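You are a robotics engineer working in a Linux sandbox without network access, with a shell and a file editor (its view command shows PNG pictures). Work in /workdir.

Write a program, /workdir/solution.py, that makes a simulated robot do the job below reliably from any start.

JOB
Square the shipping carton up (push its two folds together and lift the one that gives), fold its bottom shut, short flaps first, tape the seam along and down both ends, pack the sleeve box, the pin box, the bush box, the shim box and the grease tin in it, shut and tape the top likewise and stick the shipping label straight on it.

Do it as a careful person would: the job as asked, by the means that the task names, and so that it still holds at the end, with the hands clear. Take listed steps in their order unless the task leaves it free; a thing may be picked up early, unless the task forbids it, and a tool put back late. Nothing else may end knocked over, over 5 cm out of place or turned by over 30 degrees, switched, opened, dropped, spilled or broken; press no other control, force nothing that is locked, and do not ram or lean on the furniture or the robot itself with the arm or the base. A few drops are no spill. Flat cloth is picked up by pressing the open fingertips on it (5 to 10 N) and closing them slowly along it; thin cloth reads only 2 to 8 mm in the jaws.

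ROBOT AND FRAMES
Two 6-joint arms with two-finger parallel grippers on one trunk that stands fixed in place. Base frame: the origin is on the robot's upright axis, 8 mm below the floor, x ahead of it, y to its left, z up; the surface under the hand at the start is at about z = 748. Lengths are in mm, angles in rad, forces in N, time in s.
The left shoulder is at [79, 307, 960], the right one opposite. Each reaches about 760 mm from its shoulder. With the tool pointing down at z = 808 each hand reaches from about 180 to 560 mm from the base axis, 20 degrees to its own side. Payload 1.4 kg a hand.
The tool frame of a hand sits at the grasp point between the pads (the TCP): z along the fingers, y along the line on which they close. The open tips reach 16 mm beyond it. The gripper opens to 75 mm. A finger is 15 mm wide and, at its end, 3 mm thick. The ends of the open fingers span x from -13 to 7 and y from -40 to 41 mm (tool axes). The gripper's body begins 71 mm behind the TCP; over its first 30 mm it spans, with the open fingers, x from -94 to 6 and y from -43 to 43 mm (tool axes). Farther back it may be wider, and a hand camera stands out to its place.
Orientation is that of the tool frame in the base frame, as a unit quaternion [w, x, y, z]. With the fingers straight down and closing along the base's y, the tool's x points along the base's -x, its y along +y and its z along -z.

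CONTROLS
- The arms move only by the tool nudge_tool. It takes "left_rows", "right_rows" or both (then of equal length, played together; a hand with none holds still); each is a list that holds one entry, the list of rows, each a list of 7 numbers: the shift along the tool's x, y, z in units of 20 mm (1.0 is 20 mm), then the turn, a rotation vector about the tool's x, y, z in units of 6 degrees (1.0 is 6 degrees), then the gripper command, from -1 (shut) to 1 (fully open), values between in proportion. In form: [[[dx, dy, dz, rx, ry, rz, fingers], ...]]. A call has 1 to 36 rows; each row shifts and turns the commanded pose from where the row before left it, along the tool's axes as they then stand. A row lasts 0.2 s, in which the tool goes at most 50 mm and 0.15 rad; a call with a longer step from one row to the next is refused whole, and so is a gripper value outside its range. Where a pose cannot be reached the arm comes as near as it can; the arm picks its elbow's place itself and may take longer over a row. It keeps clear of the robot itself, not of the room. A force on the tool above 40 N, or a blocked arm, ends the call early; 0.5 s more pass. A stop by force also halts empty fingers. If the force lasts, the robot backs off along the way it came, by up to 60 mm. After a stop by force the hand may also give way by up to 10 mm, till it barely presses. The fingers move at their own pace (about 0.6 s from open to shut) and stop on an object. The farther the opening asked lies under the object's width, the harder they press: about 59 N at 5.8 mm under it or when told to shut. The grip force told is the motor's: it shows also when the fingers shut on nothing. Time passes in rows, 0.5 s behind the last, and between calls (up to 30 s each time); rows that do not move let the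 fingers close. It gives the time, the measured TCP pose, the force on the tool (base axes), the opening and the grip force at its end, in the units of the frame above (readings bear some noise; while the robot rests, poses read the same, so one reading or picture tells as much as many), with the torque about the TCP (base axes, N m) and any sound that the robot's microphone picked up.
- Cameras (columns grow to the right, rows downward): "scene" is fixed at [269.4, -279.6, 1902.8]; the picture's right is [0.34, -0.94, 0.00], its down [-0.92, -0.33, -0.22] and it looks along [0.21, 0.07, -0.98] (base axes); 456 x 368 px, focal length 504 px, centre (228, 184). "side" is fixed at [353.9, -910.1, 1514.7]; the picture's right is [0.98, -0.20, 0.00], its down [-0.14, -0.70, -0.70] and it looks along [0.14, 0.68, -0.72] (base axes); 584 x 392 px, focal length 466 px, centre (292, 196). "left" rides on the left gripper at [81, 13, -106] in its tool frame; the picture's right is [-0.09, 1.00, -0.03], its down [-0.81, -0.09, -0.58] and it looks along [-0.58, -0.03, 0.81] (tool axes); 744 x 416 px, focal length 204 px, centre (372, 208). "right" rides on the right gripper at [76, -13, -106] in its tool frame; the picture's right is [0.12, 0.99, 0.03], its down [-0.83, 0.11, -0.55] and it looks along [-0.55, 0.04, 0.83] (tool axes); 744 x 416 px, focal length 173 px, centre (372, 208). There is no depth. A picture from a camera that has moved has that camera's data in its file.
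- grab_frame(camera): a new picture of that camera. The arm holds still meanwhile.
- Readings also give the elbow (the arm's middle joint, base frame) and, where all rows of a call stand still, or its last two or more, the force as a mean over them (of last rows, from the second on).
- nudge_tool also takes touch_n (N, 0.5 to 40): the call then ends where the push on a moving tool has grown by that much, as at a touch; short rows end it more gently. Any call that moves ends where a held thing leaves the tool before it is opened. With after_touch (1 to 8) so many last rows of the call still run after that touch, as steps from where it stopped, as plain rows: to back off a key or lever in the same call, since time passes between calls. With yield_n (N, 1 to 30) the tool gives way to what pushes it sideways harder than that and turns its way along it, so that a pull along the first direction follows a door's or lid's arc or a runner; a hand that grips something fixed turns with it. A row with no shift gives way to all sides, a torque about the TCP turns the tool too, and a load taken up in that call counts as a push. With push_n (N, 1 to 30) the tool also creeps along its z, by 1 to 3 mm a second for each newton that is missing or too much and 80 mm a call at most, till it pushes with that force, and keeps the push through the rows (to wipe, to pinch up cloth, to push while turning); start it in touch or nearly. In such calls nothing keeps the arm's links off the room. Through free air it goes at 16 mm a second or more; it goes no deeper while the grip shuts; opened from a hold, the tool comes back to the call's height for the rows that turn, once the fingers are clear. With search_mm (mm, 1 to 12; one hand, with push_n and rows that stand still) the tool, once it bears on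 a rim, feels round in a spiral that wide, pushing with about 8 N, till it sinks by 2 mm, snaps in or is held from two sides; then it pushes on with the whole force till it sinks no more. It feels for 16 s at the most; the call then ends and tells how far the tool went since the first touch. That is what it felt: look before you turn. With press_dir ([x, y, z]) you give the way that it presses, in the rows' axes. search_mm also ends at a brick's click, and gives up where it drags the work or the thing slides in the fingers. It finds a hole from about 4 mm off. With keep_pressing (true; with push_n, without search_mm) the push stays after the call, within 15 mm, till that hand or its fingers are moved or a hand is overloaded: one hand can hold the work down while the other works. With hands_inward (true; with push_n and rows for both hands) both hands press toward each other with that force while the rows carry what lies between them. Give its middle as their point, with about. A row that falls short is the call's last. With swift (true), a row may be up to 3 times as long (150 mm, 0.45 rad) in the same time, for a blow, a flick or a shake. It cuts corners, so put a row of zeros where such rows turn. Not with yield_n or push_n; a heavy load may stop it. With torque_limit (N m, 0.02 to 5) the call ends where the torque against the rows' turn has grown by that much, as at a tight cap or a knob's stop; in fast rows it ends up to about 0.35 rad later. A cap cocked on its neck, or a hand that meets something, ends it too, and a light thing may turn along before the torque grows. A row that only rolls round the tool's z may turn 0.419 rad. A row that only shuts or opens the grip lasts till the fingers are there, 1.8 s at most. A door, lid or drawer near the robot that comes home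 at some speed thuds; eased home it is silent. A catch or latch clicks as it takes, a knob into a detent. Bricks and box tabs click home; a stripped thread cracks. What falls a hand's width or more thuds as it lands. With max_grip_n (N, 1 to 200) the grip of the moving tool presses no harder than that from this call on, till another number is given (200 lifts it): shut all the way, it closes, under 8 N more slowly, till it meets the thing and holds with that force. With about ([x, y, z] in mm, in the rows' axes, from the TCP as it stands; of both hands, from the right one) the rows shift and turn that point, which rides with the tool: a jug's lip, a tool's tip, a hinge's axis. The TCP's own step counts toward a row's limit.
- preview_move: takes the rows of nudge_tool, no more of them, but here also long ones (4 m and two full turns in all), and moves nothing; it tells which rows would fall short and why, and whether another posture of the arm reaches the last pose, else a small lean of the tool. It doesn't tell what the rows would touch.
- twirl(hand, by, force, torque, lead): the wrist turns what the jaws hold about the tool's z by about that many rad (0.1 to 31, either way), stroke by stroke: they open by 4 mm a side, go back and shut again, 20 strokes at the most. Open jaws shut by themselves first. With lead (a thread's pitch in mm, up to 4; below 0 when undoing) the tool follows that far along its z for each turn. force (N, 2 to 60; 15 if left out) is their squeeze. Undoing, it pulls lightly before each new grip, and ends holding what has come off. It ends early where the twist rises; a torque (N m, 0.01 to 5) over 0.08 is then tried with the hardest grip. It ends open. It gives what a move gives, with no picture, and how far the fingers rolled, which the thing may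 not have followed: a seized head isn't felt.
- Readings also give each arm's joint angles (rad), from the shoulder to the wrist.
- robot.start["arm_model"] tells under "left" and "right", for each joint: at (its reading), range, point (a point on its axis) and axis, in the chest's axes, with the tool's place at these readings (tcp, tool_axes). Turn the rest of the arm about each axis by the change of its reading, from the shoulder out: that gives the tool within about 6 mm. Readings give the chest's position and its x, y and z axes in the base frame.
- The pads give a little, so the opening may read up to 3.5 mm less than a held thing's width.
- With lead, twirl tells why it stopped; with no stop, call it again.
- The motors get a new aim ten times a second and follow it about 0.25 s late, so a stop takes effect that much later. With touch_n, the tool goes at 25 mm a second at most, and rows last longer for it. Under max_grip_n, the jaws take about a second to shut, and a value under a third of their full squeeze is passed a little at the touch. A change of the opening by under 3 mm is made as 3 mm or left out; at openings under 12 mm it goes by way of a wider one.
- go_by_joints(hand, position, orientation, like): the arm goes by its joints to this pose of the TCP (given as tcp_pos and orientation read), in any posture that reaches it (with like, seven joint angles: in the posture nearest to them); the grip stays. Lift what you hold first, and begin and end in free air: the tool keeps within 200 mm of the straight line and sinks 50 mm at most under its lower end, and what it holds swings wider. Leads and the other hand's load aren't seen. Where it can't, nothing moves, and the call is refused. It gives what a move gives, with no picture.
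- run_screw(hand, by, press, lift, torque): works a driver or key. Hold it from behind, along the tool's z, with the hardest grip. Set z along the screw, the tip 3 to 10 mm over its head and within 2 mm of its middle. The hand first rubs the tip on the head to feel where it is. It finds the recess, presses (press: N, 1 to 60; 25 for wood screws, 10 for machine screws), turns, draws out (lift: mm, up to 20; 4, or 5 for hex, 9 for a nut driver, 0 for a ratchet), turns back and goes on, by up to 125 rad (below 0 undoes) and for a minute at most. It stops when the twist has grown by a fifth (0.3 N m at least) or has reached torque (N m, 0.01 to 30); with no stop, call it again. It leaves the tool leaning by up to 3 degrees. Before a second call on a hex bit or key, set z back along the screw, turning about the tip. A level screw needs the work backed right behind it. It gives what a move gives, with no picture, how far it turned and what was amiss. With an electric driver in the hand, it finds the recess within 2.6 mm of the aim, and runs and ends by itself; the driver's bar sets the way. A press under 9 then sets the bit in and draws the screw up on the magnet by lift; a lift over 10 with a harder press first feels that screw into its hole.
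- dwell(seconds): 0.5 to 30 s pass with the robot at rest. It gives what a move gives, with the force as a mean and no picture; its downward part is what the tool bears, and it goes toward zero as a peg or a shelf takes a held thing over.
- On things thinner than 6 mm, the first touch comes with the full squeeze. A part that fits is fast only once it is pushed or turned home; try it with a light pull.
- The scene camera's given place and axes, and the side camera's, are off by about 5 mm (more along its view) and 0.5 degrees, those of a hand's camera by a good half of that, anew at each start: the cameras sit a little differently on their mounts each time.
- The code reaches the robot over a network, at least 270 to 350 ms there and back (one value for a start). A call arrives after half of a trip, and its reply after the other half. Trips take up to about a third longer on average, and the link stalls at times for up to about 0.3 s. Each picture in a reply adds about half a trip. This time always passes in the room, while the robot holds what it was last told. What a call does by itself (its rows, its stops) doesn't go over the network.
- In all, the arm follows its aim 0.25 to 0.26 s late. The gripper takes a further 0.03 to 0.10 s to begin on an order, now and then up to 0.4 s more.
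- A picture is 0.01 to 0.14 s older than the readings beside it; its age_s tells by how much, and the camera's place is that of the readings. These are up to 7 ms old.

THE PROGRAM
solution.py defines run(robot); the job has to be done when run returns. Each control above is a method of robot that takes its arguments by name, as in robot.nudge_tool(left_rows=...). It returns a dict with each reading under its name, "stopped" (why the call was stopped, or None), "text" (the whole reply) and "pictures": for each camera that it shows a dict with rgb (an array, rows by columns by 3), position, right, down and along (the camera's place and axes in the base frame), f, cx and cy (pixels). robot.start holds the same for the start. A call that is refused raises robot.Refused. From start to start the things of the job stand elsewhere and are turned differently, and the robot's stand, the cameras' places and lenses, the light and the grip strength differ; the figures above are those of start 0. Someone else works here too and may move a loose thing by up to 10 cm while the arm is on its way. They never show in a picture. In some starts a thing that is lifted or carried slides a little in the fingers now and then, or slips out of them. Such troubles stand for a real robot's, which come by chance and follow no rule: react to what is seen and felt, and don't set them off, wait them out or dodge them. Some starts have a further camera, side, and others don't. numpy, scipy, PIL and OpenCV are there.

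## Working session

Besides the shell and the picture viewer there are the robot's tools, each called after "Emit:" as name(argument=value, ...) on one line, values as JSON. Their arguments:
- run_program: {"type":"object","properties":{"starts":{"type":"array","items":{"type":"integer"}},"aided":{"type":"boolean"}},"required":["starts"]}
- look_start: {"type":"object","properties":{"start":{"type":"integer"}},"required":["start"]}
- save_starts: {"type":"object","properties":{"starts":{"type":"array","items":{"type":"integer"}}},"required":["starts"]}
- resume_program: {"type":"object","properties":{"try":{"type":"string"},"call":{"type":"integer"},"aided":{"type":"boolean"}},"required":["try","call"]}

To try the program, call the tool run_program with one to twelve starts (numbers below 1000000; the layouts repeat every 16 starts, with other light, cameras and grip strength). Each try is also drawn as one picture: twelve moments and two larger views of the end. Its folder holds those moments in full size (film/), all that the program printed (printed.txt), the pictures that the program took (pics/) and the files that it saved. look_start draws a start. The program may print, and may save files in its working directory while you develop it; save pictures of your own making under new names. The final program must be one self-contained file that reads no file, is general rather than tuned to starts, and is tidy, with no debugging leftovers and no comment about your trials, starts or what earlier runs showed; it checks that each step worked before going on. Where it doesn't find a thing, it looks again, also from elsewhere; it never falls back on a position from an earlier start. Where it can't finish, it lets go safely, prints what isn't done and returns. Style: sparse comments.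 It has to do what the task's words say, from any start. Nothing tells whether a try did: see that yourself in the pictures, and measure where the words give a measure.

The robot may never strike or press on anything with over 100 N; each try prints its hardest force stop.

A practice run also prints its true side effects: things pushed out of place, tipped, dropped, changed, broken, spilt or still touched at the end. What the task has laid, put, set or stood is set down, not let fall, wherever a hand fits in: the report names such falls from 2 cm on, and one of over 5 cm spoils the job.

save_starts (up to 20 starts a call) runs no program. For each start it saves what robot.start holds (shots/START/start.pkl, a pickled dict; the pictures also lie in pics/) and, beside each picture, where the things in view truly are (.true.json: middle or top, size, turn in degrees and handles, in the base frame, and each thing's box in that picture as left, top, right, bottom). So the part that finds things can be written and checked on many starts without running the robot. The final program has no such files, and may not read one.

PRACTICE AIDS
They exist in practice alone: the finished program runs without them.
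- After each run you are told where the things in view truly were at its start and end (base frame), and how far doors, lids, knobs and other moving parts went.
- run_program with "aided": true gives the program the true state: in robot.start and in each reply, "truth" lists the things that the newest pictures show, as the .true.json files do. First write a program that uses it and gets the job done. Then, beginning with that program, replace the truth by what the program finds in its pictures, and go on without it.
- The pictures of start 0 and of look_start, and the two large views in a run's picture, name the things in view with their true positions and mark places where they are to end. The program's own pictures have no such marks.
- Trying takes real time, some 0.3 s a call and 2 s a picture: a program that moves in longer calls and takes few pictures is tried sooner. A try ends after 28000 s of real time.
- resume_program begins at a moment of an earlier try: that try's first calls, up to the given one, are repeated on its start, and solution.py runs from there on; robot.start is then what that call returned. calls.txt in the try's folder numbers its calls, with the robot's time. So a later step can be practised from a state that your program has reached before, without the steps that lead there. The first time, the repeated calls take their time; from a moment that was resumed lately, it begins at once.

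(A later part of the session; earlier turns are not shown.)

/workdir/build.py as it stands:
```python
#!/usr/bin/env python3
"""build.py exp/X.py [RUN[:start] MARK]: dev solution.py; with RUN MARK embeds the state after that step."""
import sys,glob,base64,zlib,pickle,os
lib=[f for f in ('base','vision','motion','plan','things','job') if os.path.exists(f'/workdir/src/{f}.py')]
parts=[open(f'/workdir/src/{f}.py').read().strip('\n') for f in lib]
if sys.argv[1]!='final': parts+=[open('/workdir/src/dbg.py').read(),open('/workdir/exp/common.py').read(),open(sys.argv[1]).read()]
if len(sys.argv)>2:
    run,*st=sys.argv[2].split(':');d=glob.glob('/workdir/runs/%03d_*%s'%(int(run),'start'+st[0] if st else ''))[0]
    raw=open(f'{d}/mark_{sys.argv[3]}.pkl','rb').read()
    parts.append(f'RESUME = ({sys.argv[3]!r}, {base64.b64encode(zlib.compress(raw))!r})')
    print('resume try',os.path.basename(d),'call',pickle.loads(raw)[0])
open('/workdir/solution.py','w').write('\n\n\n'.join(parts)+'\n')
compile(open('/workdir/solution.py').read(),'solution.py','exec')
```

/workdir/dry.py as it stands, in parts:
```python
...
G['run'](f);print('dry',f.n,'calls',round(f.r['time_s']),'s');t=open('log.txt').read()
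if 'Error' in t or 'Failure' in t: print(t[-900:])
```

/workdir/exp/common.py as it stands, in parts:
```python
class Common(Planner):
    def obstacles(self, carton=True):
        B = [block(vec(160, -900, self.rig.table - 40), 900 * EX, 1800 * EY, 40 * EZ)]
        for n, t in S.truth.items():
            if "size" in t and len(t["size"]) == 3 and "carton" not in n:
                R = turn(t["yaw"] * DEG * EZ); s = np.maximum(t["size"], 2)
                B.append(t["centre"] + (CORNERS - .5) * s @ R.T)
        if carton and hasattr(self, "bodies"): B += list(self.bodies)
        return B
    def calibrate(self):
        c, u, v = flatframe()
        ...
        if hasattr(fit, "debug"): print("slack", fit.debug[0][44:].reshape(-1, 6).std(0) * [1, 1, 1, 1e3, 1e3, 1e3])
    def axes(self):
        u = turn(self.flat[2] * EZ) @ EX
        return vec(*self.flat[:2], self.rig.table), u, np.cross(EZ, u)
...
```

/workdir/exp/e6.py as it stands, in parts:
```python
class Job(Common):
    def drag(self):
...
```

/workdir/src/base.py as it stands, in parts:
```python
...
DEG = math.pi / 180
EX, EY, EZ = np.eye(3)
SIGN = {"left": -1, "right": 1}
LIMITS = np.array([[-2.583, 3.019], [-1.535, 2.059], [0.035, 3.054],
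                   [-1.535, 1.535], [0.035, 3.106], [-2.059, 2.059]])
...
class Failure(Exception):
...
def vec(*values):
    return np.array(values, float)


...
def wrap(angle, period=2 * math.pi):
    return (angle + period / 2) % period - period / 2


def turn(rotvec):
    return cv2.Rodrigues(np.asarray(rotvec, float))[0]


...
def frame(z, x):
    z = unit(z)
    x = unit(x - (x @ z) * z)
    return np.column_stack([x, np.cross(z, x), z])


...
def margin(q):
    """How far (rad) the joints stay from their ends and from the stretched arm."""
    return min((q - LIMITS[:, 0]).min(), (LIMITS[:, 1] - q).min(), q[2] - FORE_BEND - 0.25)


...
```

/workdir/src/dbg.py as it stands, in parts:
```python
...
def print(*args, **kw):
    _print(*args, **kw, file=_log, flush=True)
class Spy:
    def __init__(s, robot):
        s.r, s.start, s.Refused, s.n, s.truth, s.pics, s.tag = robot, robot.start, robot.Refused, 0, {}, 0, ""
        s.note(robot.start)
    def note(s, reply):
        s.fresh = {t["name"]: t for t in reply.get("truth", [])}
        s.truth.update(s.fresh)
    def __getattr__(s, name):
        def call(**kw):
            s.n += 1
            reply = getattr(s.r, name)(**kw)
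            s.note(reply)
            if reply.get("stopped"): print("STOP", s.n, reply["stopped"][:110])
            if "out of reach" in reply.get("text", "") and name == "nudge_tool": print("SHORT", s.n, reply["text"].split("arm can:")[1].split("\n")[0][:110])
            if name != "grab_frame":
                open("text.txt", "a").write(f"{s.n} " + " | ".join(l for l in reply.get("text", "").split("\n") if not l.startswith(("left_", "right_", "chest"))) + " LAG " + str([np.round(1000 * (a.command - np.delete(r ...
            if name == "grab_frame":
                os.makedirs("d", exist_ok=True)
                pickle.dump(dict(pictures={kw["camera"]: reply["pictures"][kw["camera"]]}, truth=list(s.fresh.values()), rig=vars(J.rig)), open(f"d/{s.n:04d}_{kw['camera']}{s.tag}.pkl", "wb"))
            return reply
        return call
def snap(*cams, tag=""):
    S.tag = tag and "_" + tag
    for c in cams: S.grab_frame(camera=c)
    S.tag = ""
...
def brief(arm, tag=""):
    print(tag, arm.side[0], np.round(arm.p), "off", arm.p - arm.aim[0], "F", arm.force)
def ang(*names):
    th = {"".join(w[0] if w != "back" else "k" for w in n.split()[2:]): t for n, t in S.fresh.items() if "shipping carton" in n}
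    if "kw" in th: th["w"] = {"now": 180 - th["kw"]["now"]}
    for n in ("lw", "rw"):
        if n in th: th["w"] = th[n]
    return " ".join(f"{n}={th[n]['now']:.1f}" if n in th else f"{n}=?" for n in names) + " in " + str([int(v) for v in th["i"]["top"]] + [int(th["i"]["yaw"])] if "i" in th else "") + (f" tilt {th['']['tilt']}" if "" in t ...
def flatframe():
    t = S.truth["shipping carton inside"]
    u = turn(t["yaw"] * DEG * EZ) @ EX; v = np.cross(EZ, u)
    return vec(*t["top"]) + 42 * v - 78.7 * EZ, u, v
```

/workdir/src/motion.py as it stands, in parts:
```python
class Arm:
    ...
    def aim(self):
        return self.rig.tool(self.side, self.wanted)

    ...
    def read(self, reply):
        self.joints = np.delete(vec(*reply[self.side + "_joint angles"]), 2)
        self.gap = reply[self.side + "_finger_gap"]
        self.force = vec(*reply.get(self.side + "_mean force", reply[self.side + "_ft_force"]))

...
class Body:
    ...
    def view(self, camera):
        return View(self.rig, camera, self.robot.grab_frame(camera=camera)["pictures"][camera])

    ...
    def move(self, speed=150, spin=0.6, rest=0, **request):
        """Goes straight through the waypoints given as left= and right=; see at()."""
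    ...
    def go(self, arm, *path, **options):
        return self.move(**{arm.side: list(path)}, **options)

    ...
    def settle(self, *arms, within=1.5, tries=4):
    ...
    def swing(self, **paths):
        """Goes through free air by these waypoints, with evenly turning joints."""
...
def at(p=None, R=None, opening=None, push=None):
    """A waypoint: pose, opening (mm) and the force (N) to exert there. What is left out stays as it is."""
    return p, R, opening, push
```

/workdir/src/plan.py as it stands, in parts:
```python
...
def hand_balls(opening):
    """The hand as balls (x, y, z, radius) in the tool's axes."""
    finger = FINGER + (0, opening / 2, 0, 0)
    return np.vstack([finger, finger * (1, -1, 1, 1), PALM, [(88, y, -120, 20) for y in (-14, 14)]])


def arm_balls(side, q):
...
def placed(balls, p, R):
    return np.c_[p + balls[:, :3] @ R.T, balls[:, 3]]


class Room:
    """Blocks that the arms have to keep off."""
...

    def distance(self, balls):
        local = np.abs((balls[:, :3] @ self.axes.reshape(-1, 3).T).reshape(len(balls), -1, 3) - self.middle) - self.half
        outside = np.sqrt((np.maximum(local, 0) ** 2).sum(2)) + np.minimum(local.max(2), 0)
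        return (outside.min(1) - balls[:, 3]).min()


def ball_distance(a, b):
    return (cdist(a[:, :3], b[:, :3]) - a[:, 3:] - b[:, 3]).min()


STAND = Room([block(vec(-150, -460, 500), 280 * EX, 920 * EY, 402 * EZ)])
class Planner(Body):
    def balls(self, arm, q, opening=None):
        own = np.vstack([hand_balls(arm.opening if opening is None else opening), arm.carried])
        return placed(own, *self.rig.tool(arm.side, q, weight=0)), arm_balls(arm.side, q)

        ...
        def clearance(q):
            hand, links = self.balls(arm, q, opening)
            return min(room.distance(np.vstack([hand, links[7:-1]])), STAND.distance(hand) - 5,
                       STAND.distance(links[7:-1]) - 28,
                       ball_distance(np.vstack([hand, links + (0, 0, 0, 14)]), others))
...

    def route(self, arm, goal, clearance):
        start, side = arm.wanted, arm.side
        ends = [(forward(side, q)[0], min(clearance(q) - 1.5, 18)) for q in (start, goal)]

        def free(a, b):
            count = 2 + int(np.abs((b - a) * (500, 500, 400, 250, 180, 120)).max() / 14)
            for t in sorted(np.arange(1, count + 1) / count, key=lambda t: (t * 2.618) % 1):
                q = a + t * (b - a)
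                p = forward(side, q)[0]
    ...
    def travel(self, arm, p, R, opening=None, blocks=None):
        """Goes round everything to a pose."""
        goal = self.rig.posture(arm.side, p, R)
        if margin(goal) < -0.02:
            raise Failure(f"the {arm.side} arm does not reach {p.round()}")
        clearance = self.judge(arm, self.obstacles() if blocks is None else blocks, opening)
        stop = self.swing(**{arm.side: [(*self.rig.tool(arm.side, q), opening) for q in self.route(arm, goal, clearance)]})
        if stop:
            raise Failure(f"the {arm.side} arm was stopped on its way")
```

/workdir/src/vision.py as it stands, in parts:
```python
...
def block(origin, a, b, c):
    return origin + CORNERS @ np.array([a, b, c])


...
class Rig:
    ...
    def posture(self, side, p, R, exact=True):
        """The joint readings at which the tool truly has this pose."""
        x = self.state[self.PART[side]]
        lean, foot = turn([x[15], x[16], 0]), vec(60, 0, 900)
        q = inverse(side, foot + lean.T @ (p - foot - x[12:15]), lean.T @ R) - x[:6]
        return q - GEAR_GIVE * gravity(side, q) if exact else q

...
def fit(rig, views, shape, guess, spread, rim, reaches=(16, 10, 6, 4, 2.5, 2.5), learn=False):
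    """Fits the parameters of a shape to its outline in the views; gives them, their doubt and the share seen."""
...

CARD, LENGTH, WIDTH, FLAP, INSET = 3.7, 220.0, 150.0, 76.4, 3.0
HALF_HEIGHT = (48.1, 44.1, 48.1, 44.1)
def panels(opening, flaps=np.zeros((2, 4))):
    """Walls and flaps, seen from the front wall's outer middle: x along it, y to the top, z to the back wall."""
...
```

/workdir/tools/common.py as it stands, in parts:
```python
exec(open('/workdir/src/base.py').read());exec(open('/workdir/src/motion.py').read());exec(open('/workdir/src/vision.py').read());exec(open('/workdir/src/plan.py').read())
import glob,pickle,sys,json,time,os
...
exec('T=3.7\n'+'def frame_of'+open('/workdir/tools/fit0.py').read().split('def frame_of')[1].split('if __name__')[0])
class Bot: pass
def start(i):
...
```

```bash
cd /workdir && python3 - <<'E'
s=open('src/plan.py').read()
s=s.replace('''    def distance(self, balls):
        local''','''    def distance(self, balls):
        return self.distances(balls).min()

    def distances(self, balls):
        local''').replace("return (outside.min(1) - balls[:, 3]).min()","return outside.min(1) - balls[:, 3]")
s=s.replace('''    def route(self''','''    def comfort(self, room, poses, floor):
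        """How freely the arms stand at these poses: 1 is ample, under 0 they touch something or fall short."""
        postures = {side: self.rig.posture(side, *pose[:2], exact=False) for side, pose in poses.items()}
        worst = min(map(margin, postures.values())) / 0.3
        if worst <= floor:
            return worst
        whole = []
        for side, arm in self.arms.items():
            if side in poses:
                p, R, opening = poses[side][:3]
                own = np.vstack([hand_balls(opening), arm.carried])
                from_tips = np.hypot(own[:, 0] - 2, own[:, 2] - 15.5)
                hand, links = placed(own, p, R), arm_balls(side, postures[side])
                worst = min(worst, (room.distances(hand) / np.clip(0.12 * from_tips, 1, 15))[from_tips > 14].min(),
                            room.distance(links[7:-1]) / 20, STAND.distance(hand) / 20,
                            (STAND.distance(links[7:-1]) - 30) / 20)
            else:
                hand, links = self.balls(arm, arm.wanted)
            whole.append(np.vstack([hand, links + (0, 0, 0, 12)]))
        return min(worst, ball_distance(*whole) / 20)

    def choose(self, plan, low, high, what):
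        """Varies the style of a plan, which yields rooms and poses, from the middle of its range till it is comfortable."""
        def rate(style, floor):
            worst = 1.0
            for room, poses in plan(*style):
                worst = min(worst, self.comfort(room, poses, floor))
                if worst <= floor:
                    break
            return worst

        low, high, chance = vec(*low), vec(*high), np.random.default_rng(0)
        best = (low + high) / 2
        value = rate(best, -math.inf)
        for attempt in range(900):
            if value >= 1:
                break
            reach = min(attempt / 150 + 0.05, chance.choice([0.02, 0.06, 0.15, 0.5]))
            style = np.clip(best + (high - low) * chance.normal(0, reach, len(low)), low, high)
            rating = rate(style, value)
            if rating > value:
                best, value = style, rating
        note(what, best, round(value, 2), attempt)
        if value < 0.1:
            raise Failure(f"there is no room to {what}")
        return best

    def route(self''')
s=s.replace('''        stop = self.swing(**{arm''','''        if clearance(goal) < -6:
            raise Failure(f"the {arm.side} hand has no room at {p.round()}")
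        stop = self.swing(**{arm''')
open('src/plan.py','w').write(s)
s=open('src/vision.py').read()
a=s.index("CARD, LENGTH")
open('src/vision.py','w').write(s[:a].rstrip()+'\n')
open('src/things.py','w').write(s[a:].rstrip()+'''


class Carton:
    """Its middle and axes (as in panels), its opening and its flaps: bottom, top by front, right, back, left."""

    def __init__(self, p, R):
        self.p, self.R, self.opening, self.flaps = p, R, 2 * DEG, np.zeros((2, 4))

    def bodies(self, opening=None, flaps=None):
        own = panels(self.opening if opening is None else opening, self.flaps if flaps is None else flaps)
        return self.p + (own - own[::3].mean((0, 1))) @ self.R.T

    def origin(self):
        return self.bodies()[0].mean(0) - CARD / 2 * self.R[:, 2]

    def track(self, rig, views, shift=8, opening=0.05, flaps=0.0, learn=False):
        def shape(x):
            bodies = (self.bodies(x[3], x[4:].reshape(2, 4)) - self.p) @ turn(x[2] * EZ).T
            return bodies + (x[0], x[1], -bodies[..., 2].min())

        guess = np.r_[self.p[:2], 0, self.opening, self.flaps.ravel()]
        spread = np.r_[shift, shift, shift / 100, opening, np.ravel(flaps + 0 * self.flaps)] + 1e-3
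        x, doubt, seen = fit(rig, views, shape, guess, spread, card_rim, (20, 14, 9, 6, 4, 2.5, 2.5), learn)
        self.p = shape(x)[::3].mean((0, 1)) + rig.table * EZ
        self.R, self.opening, self.flaps = turn(x[2] * EZ) @ self.R, x[3], x[4:].reshape(2, 4)
        note("track", self.p, (x - guess)[:3] / (1, 1, DEG), x[3:] / DEG, doubt[:4] / (1, 1, DEG, DEG), round(seen, 2))
        return seen
''')
s=open('src/dbg.py').read()
s=s.replace("class Spy:","note = print\nclass Spy:")
open('src/dbg.py','w').write(s)
E
cat > src/job.py <<'E'
TIP = vec(2, 0, 15.5)
NO_PUSH = np.zeros(3)


def hand(ahead, tilt=0.0, lean=0.0, roll=0.0):
    """The tool pointing down, rolled, leant to the left and then tilted toward the level direction ahead (degrees)."""
    return frame(EZ, ahead) @ turn(-tilt * DEG * EY) @ turn(lean * DEG * EX) @ turn(math.pi * EY) @ turn(roll * DEG * EZ)


def tip_at(point, R, opening=0, tip=TIP):
    return point - R @ tip, R, opening


def shifted(pose, shift):
    return (pose[0] + shift, *pose[1:])


def level(heading):
    return vec(math.cos(heading * DEG), math.sin(heading * DEG), 0)


class Packer(Planner):
    def look(self, arm, target, heading, tilt, distance, leeway=1.0):
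        room = Room(self.obstacles())

        def pose(heading, tilt, roll, distance):
            R = hand(level(heading), tilt, 0, roll)
            return target - distance * R[:, 2], R, arm.opening

        middle, spread = vec(heading, tilt, 0, distance), vec(30 * leeway, 20 * leeway, 90, 0.25 * distance)
        style = self.choose(lambda *style: [(room, {arm.side: pose(*style)})], middle - spread, middle + spread, "look")
        self.travel(arm, *pose(*style))
        return self.view(arm.side)

    def watch(self, **doubts):
        views = [self.look(self.right, self.carton.p, 45, 45, 210), self.look(self.left, self.carton.p, -50, 50, 210),
                 self.view("scene")]
        self.carton.track(self.rig, views, **doubts)

    def square(self):
        carton, left, right = self.carton, self.left, self.right
        c, u, v = carton.origin(), carton.R[:, 0], carton.R[:, 1]
        others = self.obstacles(False)
        rooms = {a: Room(others + list(c + panels(a * DEG) @ carton.R.T)) for a in (2, 30, 60, 90, 135)}

        def pin(along, tilt, lean):
            return tip_at(c + along * u - 124.5 * v + CARD * EZ, hand(v, tilt, lean, 90))

        def scoop(angle, across, lean, heading, roll):
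            R = turn(heading * DEG * EZ) @ hand(v, 0, lean, roll)
            radial, radius = math.cos(angle * DEG) * u + math.sin(angle * DEG) * EZ, max(130, 146 - angle / 2)
            point = c + 110 * u + across * v + CARD * EZ + radius * radial - 6 * np.cross(radial, v)
            return tip_at(point, R, 75, TIP - 40.5 * EY)

        def plan(*style):
            yield rooms[2], {"left": pin(*style[:3]), "right": shifted(scoop(1, *style[3:]), 16 * u)}
            for angle in (135, 90, 60, 30):
                yield rooms[angle], {"left": pin(*style[:3]), "right": scoop(angle, *style[3:])}

        style = self.choose(plan, (-20, 30, -25, -36, 34, -30, -20), (30, 40, 15, -20, 50, 20, 20), "square the carton")
        pose = pin(*style[:3])
        self.travel(left, *shifted(pose, 25 * EZ - 10 * v))
        self.go(left, shifted(pose, 3 * EZ - 10 * v), speed=40)
        self.settle(left, within=1)
        self.go(left, shifted(pose, 3 * EZ + 6 * v), speed=20, rest=1)
        self.go(left, shifted(pose, 6 * v), at(push=3 * v - 12 * EZ), speed=20, rest=1)
        pose = scoop(1, *style[3:])
        self.travel(right, *shifted(pose, 16 * u + 30 * EZ))
        self.go(right, shifted(pose, 16 * u), speed=30)
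        self.settle(right, within=1)
        self.go(right, shifted(pose, 14 * u - 3 * EZ), shifted(pose, -7 * u - 3 * EZ), speed=20, rest=1)
        self.go(right, *[scoop(a, *style[3:]) for a in (8, 16, 24)], speed=30)
        self.go(right, *[scoop(a, *style[3:]) for a in range(33, 144, 10)], speed=70, rest=2)
        note(ang("w"))
        self.go(right, *[scoop(a, *style[3:]) for a in range(133, 74, -10)], shifted(scoop(80, *style[3:]), 30 * u + 15 * EZ),
                speed=70)
        self.go(left, at(push=NO_PUSH), at(left.aim[0] + 20 * EZ - 25 * v))
        carton.opening = 83 * DEG
        carton.p += c - carton.origin()
        self.watch(opening=0.15)
        note(ang("w"))

    def tumble(self, across, reach, quarter, goal, yaw=0.0, offset=np.zeros(3)):
        """Takes the carton between the hands, turns it about the line between them and sets it down at the goal."""
        carton, left, right = self.carton, self.left, self.right
        own, others = carton.bodies() - carton.p, self.obstacles(False)
        ahead = np.cross(EZ, across)
        stages = []
        for t in np.r_[0, np.linspace(0, 1, 7), 1]:
            R = turn(t * yaw * EZ) @ turn(-t * quarter * math.pi / 2 * across)
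            p = carton.p + t * (goal - carton.p)
            p[2] = self.rig.table - (own @ R.T)[..., 2].min() + (20 if 0 < len(stages) < 8 else 0)
            stages.append((p, R, Room(others + list(p + own @ R.T))))

        def hands(stage, style, off=0.0):
            p, R, _ = stages[stage]
            t = min(max(stage - 1, 0), 6) / 6
            turning = R @ hand(ahead, style[0], -style[1], -90)
            pivot = turn(t * yaw * EZ) @ hand(ahead, style[2] + t * (style[3] - style[2]), style[4], style[5])
            return {"left": tip_at(p + R @ (offset - (reach + off) * across), turning, 75),
                    "right": tip_at(p + R @ (offset + (reach + off) * across), pivot)}

        style = self.choose(lambda *style: ((stages[k][2], hands(k, style, 3)) for k in (0, 8, 7, 1, 4, 2, 6)),
                            (-30, 45, 20, 0, 30, -60), (100, 80, 80, 60, 50, 60), "turn the carton")
        for arm in (left, right):
            self.travel(arm, *hands(0, style, 25)[arm.side])
        self.move(**hands(0, style, 8), speed=50)
        self.settle(left, right)
        self.move(**hands(0, style, 0), speed=30)
        track = [{side: (*pose, -SIGN[side] * 6 * stages[k][1] @ across) for side, pose in hands(k, style).items()} for k in range(9)]
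        self.move(**track[0], rest=1)
        brief(left); brief(right); snap("side")
        self.move(**{side: [poses[side] for poses in track[1:5]] for side in SIGN}, speed=60, spin=0.3)
        brief(left); brief(right); snap("side")
        self.move(**{side: [poses[side] for poses in track[5:]] for side in SIGN}, speed=60, spin=0.3, rest=2)
        brief(left); brief(right); snap("side")
        self.move(**{side: [at(push=NO_PUSH), pose] for side, pose in hands(8, style, 25).items()}, speed=40)
        carton.p, carton.R = stages[-1][0], stages[-1][1] @ carton.R
        self.watch(opening=0.1)
E
python3 - <<'E'
s=open('/workdir/exp/common.py').read()
s=s.replace("class Common(Planner)","class Common(Packer)").replace('''        if carton and hasattr(self, "bodies"): B += list(self.bodies)''','''        if carton and hasattr(self, "carton"): B += list(self.carton.bodies())''')
s=s.replace('''"carton" not in n:
''','''"carton" not in n:
                if "gun" in n:
                    if len(self.right.carried): continue
                    G = turn(t["yaw"] * DEG * EZ); o = vec(*t["centre"][:2], self.rig.table)
                    B += [o + b @ G.T for b in GUN_BLOCKS]; continue
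''')
s=s.replace("    def axes(self):","""    def begin(self):
        R = turn(self.flat[2] * EZ)
        self.carton = Carton(vec(*self.flat[:2], self.rig.table) + R @ vec(75, 0, 6.3), R)
    def axes(self):""")
s+='''
GUN_BLOCKS = [block(vec(-153, -29, 0), 135 * EX, 23 * EY, 48 * EZ), block(vec(80, -62, 0), 74 * EX, 45 * EY, 55 * EZ)] + [vec(35, 7, 0) + block(vec(-55, -23, 0), 110 * EX, 46 * EY, 57 * EZ) @ turn(a * DEG * EZ).T for a in (0, 45, 90, 135)]
'''
open('/workdir/exp/common.py','w').write(s)
E
cat > exp/f1.py <<'E'
class Job(Common):
    def stand(self):
        u = self.carton.R[:, 0]
        self.tumble(u, 114, 1, vec(460, -170, 0), wrap(-90 * DEG - math.atan2(u[1], u[0])))
        print(ang("w", "ftf", "ktf"), S.fresh.get("shipping carton"))
STEPS = ["calibrate", "begin", "square", "stand"]
E
sed -i 's/^class Bot: pass/note=print\nclass Bot: pass/' tools/common.py
./build.py exp/f1.py 26 calibrate; time ./dry.py 6; grep -v '^ [lr] ' /tmp/dry/log.txt
```

```text
resume try 026_start6 call 48
dry 0 calls 0 s
== begin call 48 t 111
square the carton [ 13.   32.5 -10.8 -23.2  40.3 -26.6   1.8] -1.18 899
Traceback (most recent call last):
  File "/workdir/solution.py", line 915, in run
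    getattr(J, name)(); mark(name)
    ~~~~~~~~~~~~~~~~^^
  File "/workdir/solution.py", line 783, in square
    style = self.choose(plan, (-20, 30, -25, -36, 34, -30, -20), (30, 40, 15, -20, 50, 20, 20), "square the carton")
  File "/workdir/solution.py", line 610, in choose
    raise Failure(f"there is no room to {what}")
Failure: there is no room to square the carton


== begin call 48 t 111
square the carton [ 13.   32.5 -10.8 -23.2  40.3 -26.6   1.8] -1.18 899
Traceback (most recent call last):
  File "/workdir/solution.py", line 915, in run
    getattr(J, name)(); mark(name)
    ~~~~~~~~~~~~~~~~^^
  File "/workdir/solution.py", line 783, in square
    style = self.choose(plan, (-20, 30, -25, -36, 34, -30, -20), (30, 40, 15, -20, 50, 20, 20), "square the carton")
  File "/workdir/solution.py", line 610, in choose
    raise Failure(f"there is no room to {what}")
Failure: there is no room to square the carton

real	0m3.692s
user	0m3.832s
sys	0m0.064s
```

```bash
cd /workdir && python3 - <<'E'
s=open('/workdir/src/plan.py').read()
s=s.replace("        note(what, best, round(value, 2), attempt)\n","        note(what, best, round(value, 2), attempt, explain(plan(*best), value))\n")
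open('/workdir/src/plan.py','w').write(s)
s=open('/workdir/src/dbg.py').read()
s+='''def explain(steps, value):
    if value >= 0.8: return ""
    out = []
    for k, (room, poses) in enumerate(steps):
        whole = []
        for side, arm in J.arms.items():
            if side in poses:
                p, R, opening = poses[side][:3]
                q = J.rig.posture(side, p, R, exact=False)
                own = np.vstack([hand_balls(opening), arm.carried]); ft = np.hypot(own[:, 0] - 2, own[:, 2] - 15.5)
                h, links = placed(own, p, R), arm_balls(side, q)
                d = np.where(ft > 14, room.distances(h) / np.clip(0.12 * ft, 1, 15), 9)
                t = f"{k}{side[0]} "
                out += [(margin(q) / .3, t + "J%d" % (1 + np.minimum(q - LIMITS[:, 0] - (0, 0, .455, 0, 0, 0), LIMITS[:, 1] - q).argmin())), (d.min(), t + f"ball{own[d.argmin(), :3].round().astype(int).tolist()}@{h[d.argmin(), :3].round().astype(int).tolist()}"), (room.distance(links[7:-1]) / 20, t + "link"), (min(STAND.distance(h), STAND.distance(links[7:-1]) - 30) / 20, t + "stand")]
            else: h, links = J.balls(arm, arm.wanted)
            whole.append(np.vstack([h, links + (0, 0, 0, 12)]))
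        out.append((ball_distance(*whole) / 20, f"{k} arms"))
    return " | ".join(f"{v:.2f} {t}" for v, t in sorted(out)[:3])
'''
open('/workdir/src/dbg.py','w').write(s)
s=open('/workdir/dry.py').read()
s=s.replace("if 'Error' in t or 'Failure' in t: print(t[-900:])","print('\\n'.join(l[:220] for l in t.split('Traceback')[0].split('\\n') if ' | ' in l or len(sys.argv)>2));print(*[l for l in t.strip().split('\\n')[-5:] if '^^' not in l] if 'Error' in t else t.strip().split('\\n')[-1:],sep='\\n')")
open('/workdir/dry.py','w').write(s)
E
./build.py exp/f1.py 26 calibrate; ./dry.py 6
```

```text
resume try 026_start6 call 48
dry 0 calls 0 s
square the carton [ 13.   32.5 -10.8 -23.2  40.3 -26.6   1.8] -1.18 899 -1.18 4r ball[4, -41, -3]@[522, -330, 827] | -0.88 0r ball[-45, -54, -58]@[564, -433, 796] | 0.32 3r ball[4, -41, -3]@[514, -285, 877]
Failure: there is no room to square the carton
```

```bash
cd /workdir && python3 - <<'E'
s=open('/workdir/src/job.py').read()
s=s.replace("for a in (2, 30, 60, 90, 135)}","for a in (2, 60, 90, 135)}").replace("(135, 90, 60, 30)","(135, 90, 60)")
s=s.replace('''    def square(self):''','''    def drag(self, goal, heading):
        """Slides the flat carton under the open fingertips."""
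        carton, right = self.carton, self.right
        room = Room(self.obstacles())
        yaw = wrap(heading - math.atan2(carton.R[1, 1], carton.R[0, 1]))
        ends = (carton.p, 0), (vec(*goal[:2], carton.p[2]), yaw)

        def poses(heading, tilt):
            return [tip_at(p + 6.3 * EZ, turn(yaw * EZ) @ hand(level(heading), tilt), 75, TIP + 5 * EX) for p, yaw in ends]

        first, last = poses(*self.choose(lambda *style: [(room, {"right": pose}) for pose in poses(*style)],
                                         (-40, 0), (70, 40), "slide the carton"))
        self.travel(right, *shifted(first, 30 * EZ))
        self.go(right, first, at(push=-6 * EZ), speed=40)
        self.go(right, last, speed=60, spin=0.2, rest=1)
        self.go(right, at(push=NO_PUSH), shifted(last, 40 * EZ))
        carton.p, carton.R = ends[1][0], turn(yaw * EZ) @ carton.R
        self.watch(shift=15, opening=0)

    def square(self):''')
open('/workdir/src/job.py','w').write(s)
s=open('/workdir/exp/f1.py').read()
s=s.replace('    def stand','    def slide(self):\n        self.drag(vec(470, -125), -0.06); print(flatframe()[:2], self.carton.origin())\n    def stand').replace('"begin", ','"begin", "slide", ')
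open('/workdir/exp/f1.py','w').write(s)
E
./build.py exp/f1.py 26 calibrate; ./dry.py 6
```

```text
resume try 026_start6 call 48
dry 15 calls 47 s
turn the carton [ 42.6  45.   46.6  26.9  41.4 -26.3] -0.29 899 -0.29 1l J6 | -0.29 2l J4 | -0.28 6l J6
Failure: there is no room to turn the carton
```

```bash
cd /workdir && ls && wc -l src/*.py exp/*.py
```

```text
__pycache__
build.py
dry.py
exp
lg
mont.py
pics
runs
shots
solution.py
src
start0
tools
tx
v
  109 src/base.py
  105 src/dbg.py
  138 src/job.py
  164 src/motion.py
  181 src/plan.py
   52 src/things.py
  207 src/vision.py
   31 exp/cal.py
   86 exp/common.py
   15 exp/e1.py
   29 exp/e2.py
   23 exp/e3.py
   19 exp/e4.py
   18 exp/e5.py
   37 exp/e6.py
   29 exp/e7.py
   28 exp/e8.py
   30 exp/e9.py
    8 exp/f1.py
   21 exp/fric.py
   18 exp/hand.py
   35 exp/lash.py
   24 exp/look1.py
   34 exp/look2.py
   25 exp/sq1.py
   29 exp/sq2.py
   40 exp/sq3.py
 1535 total
```

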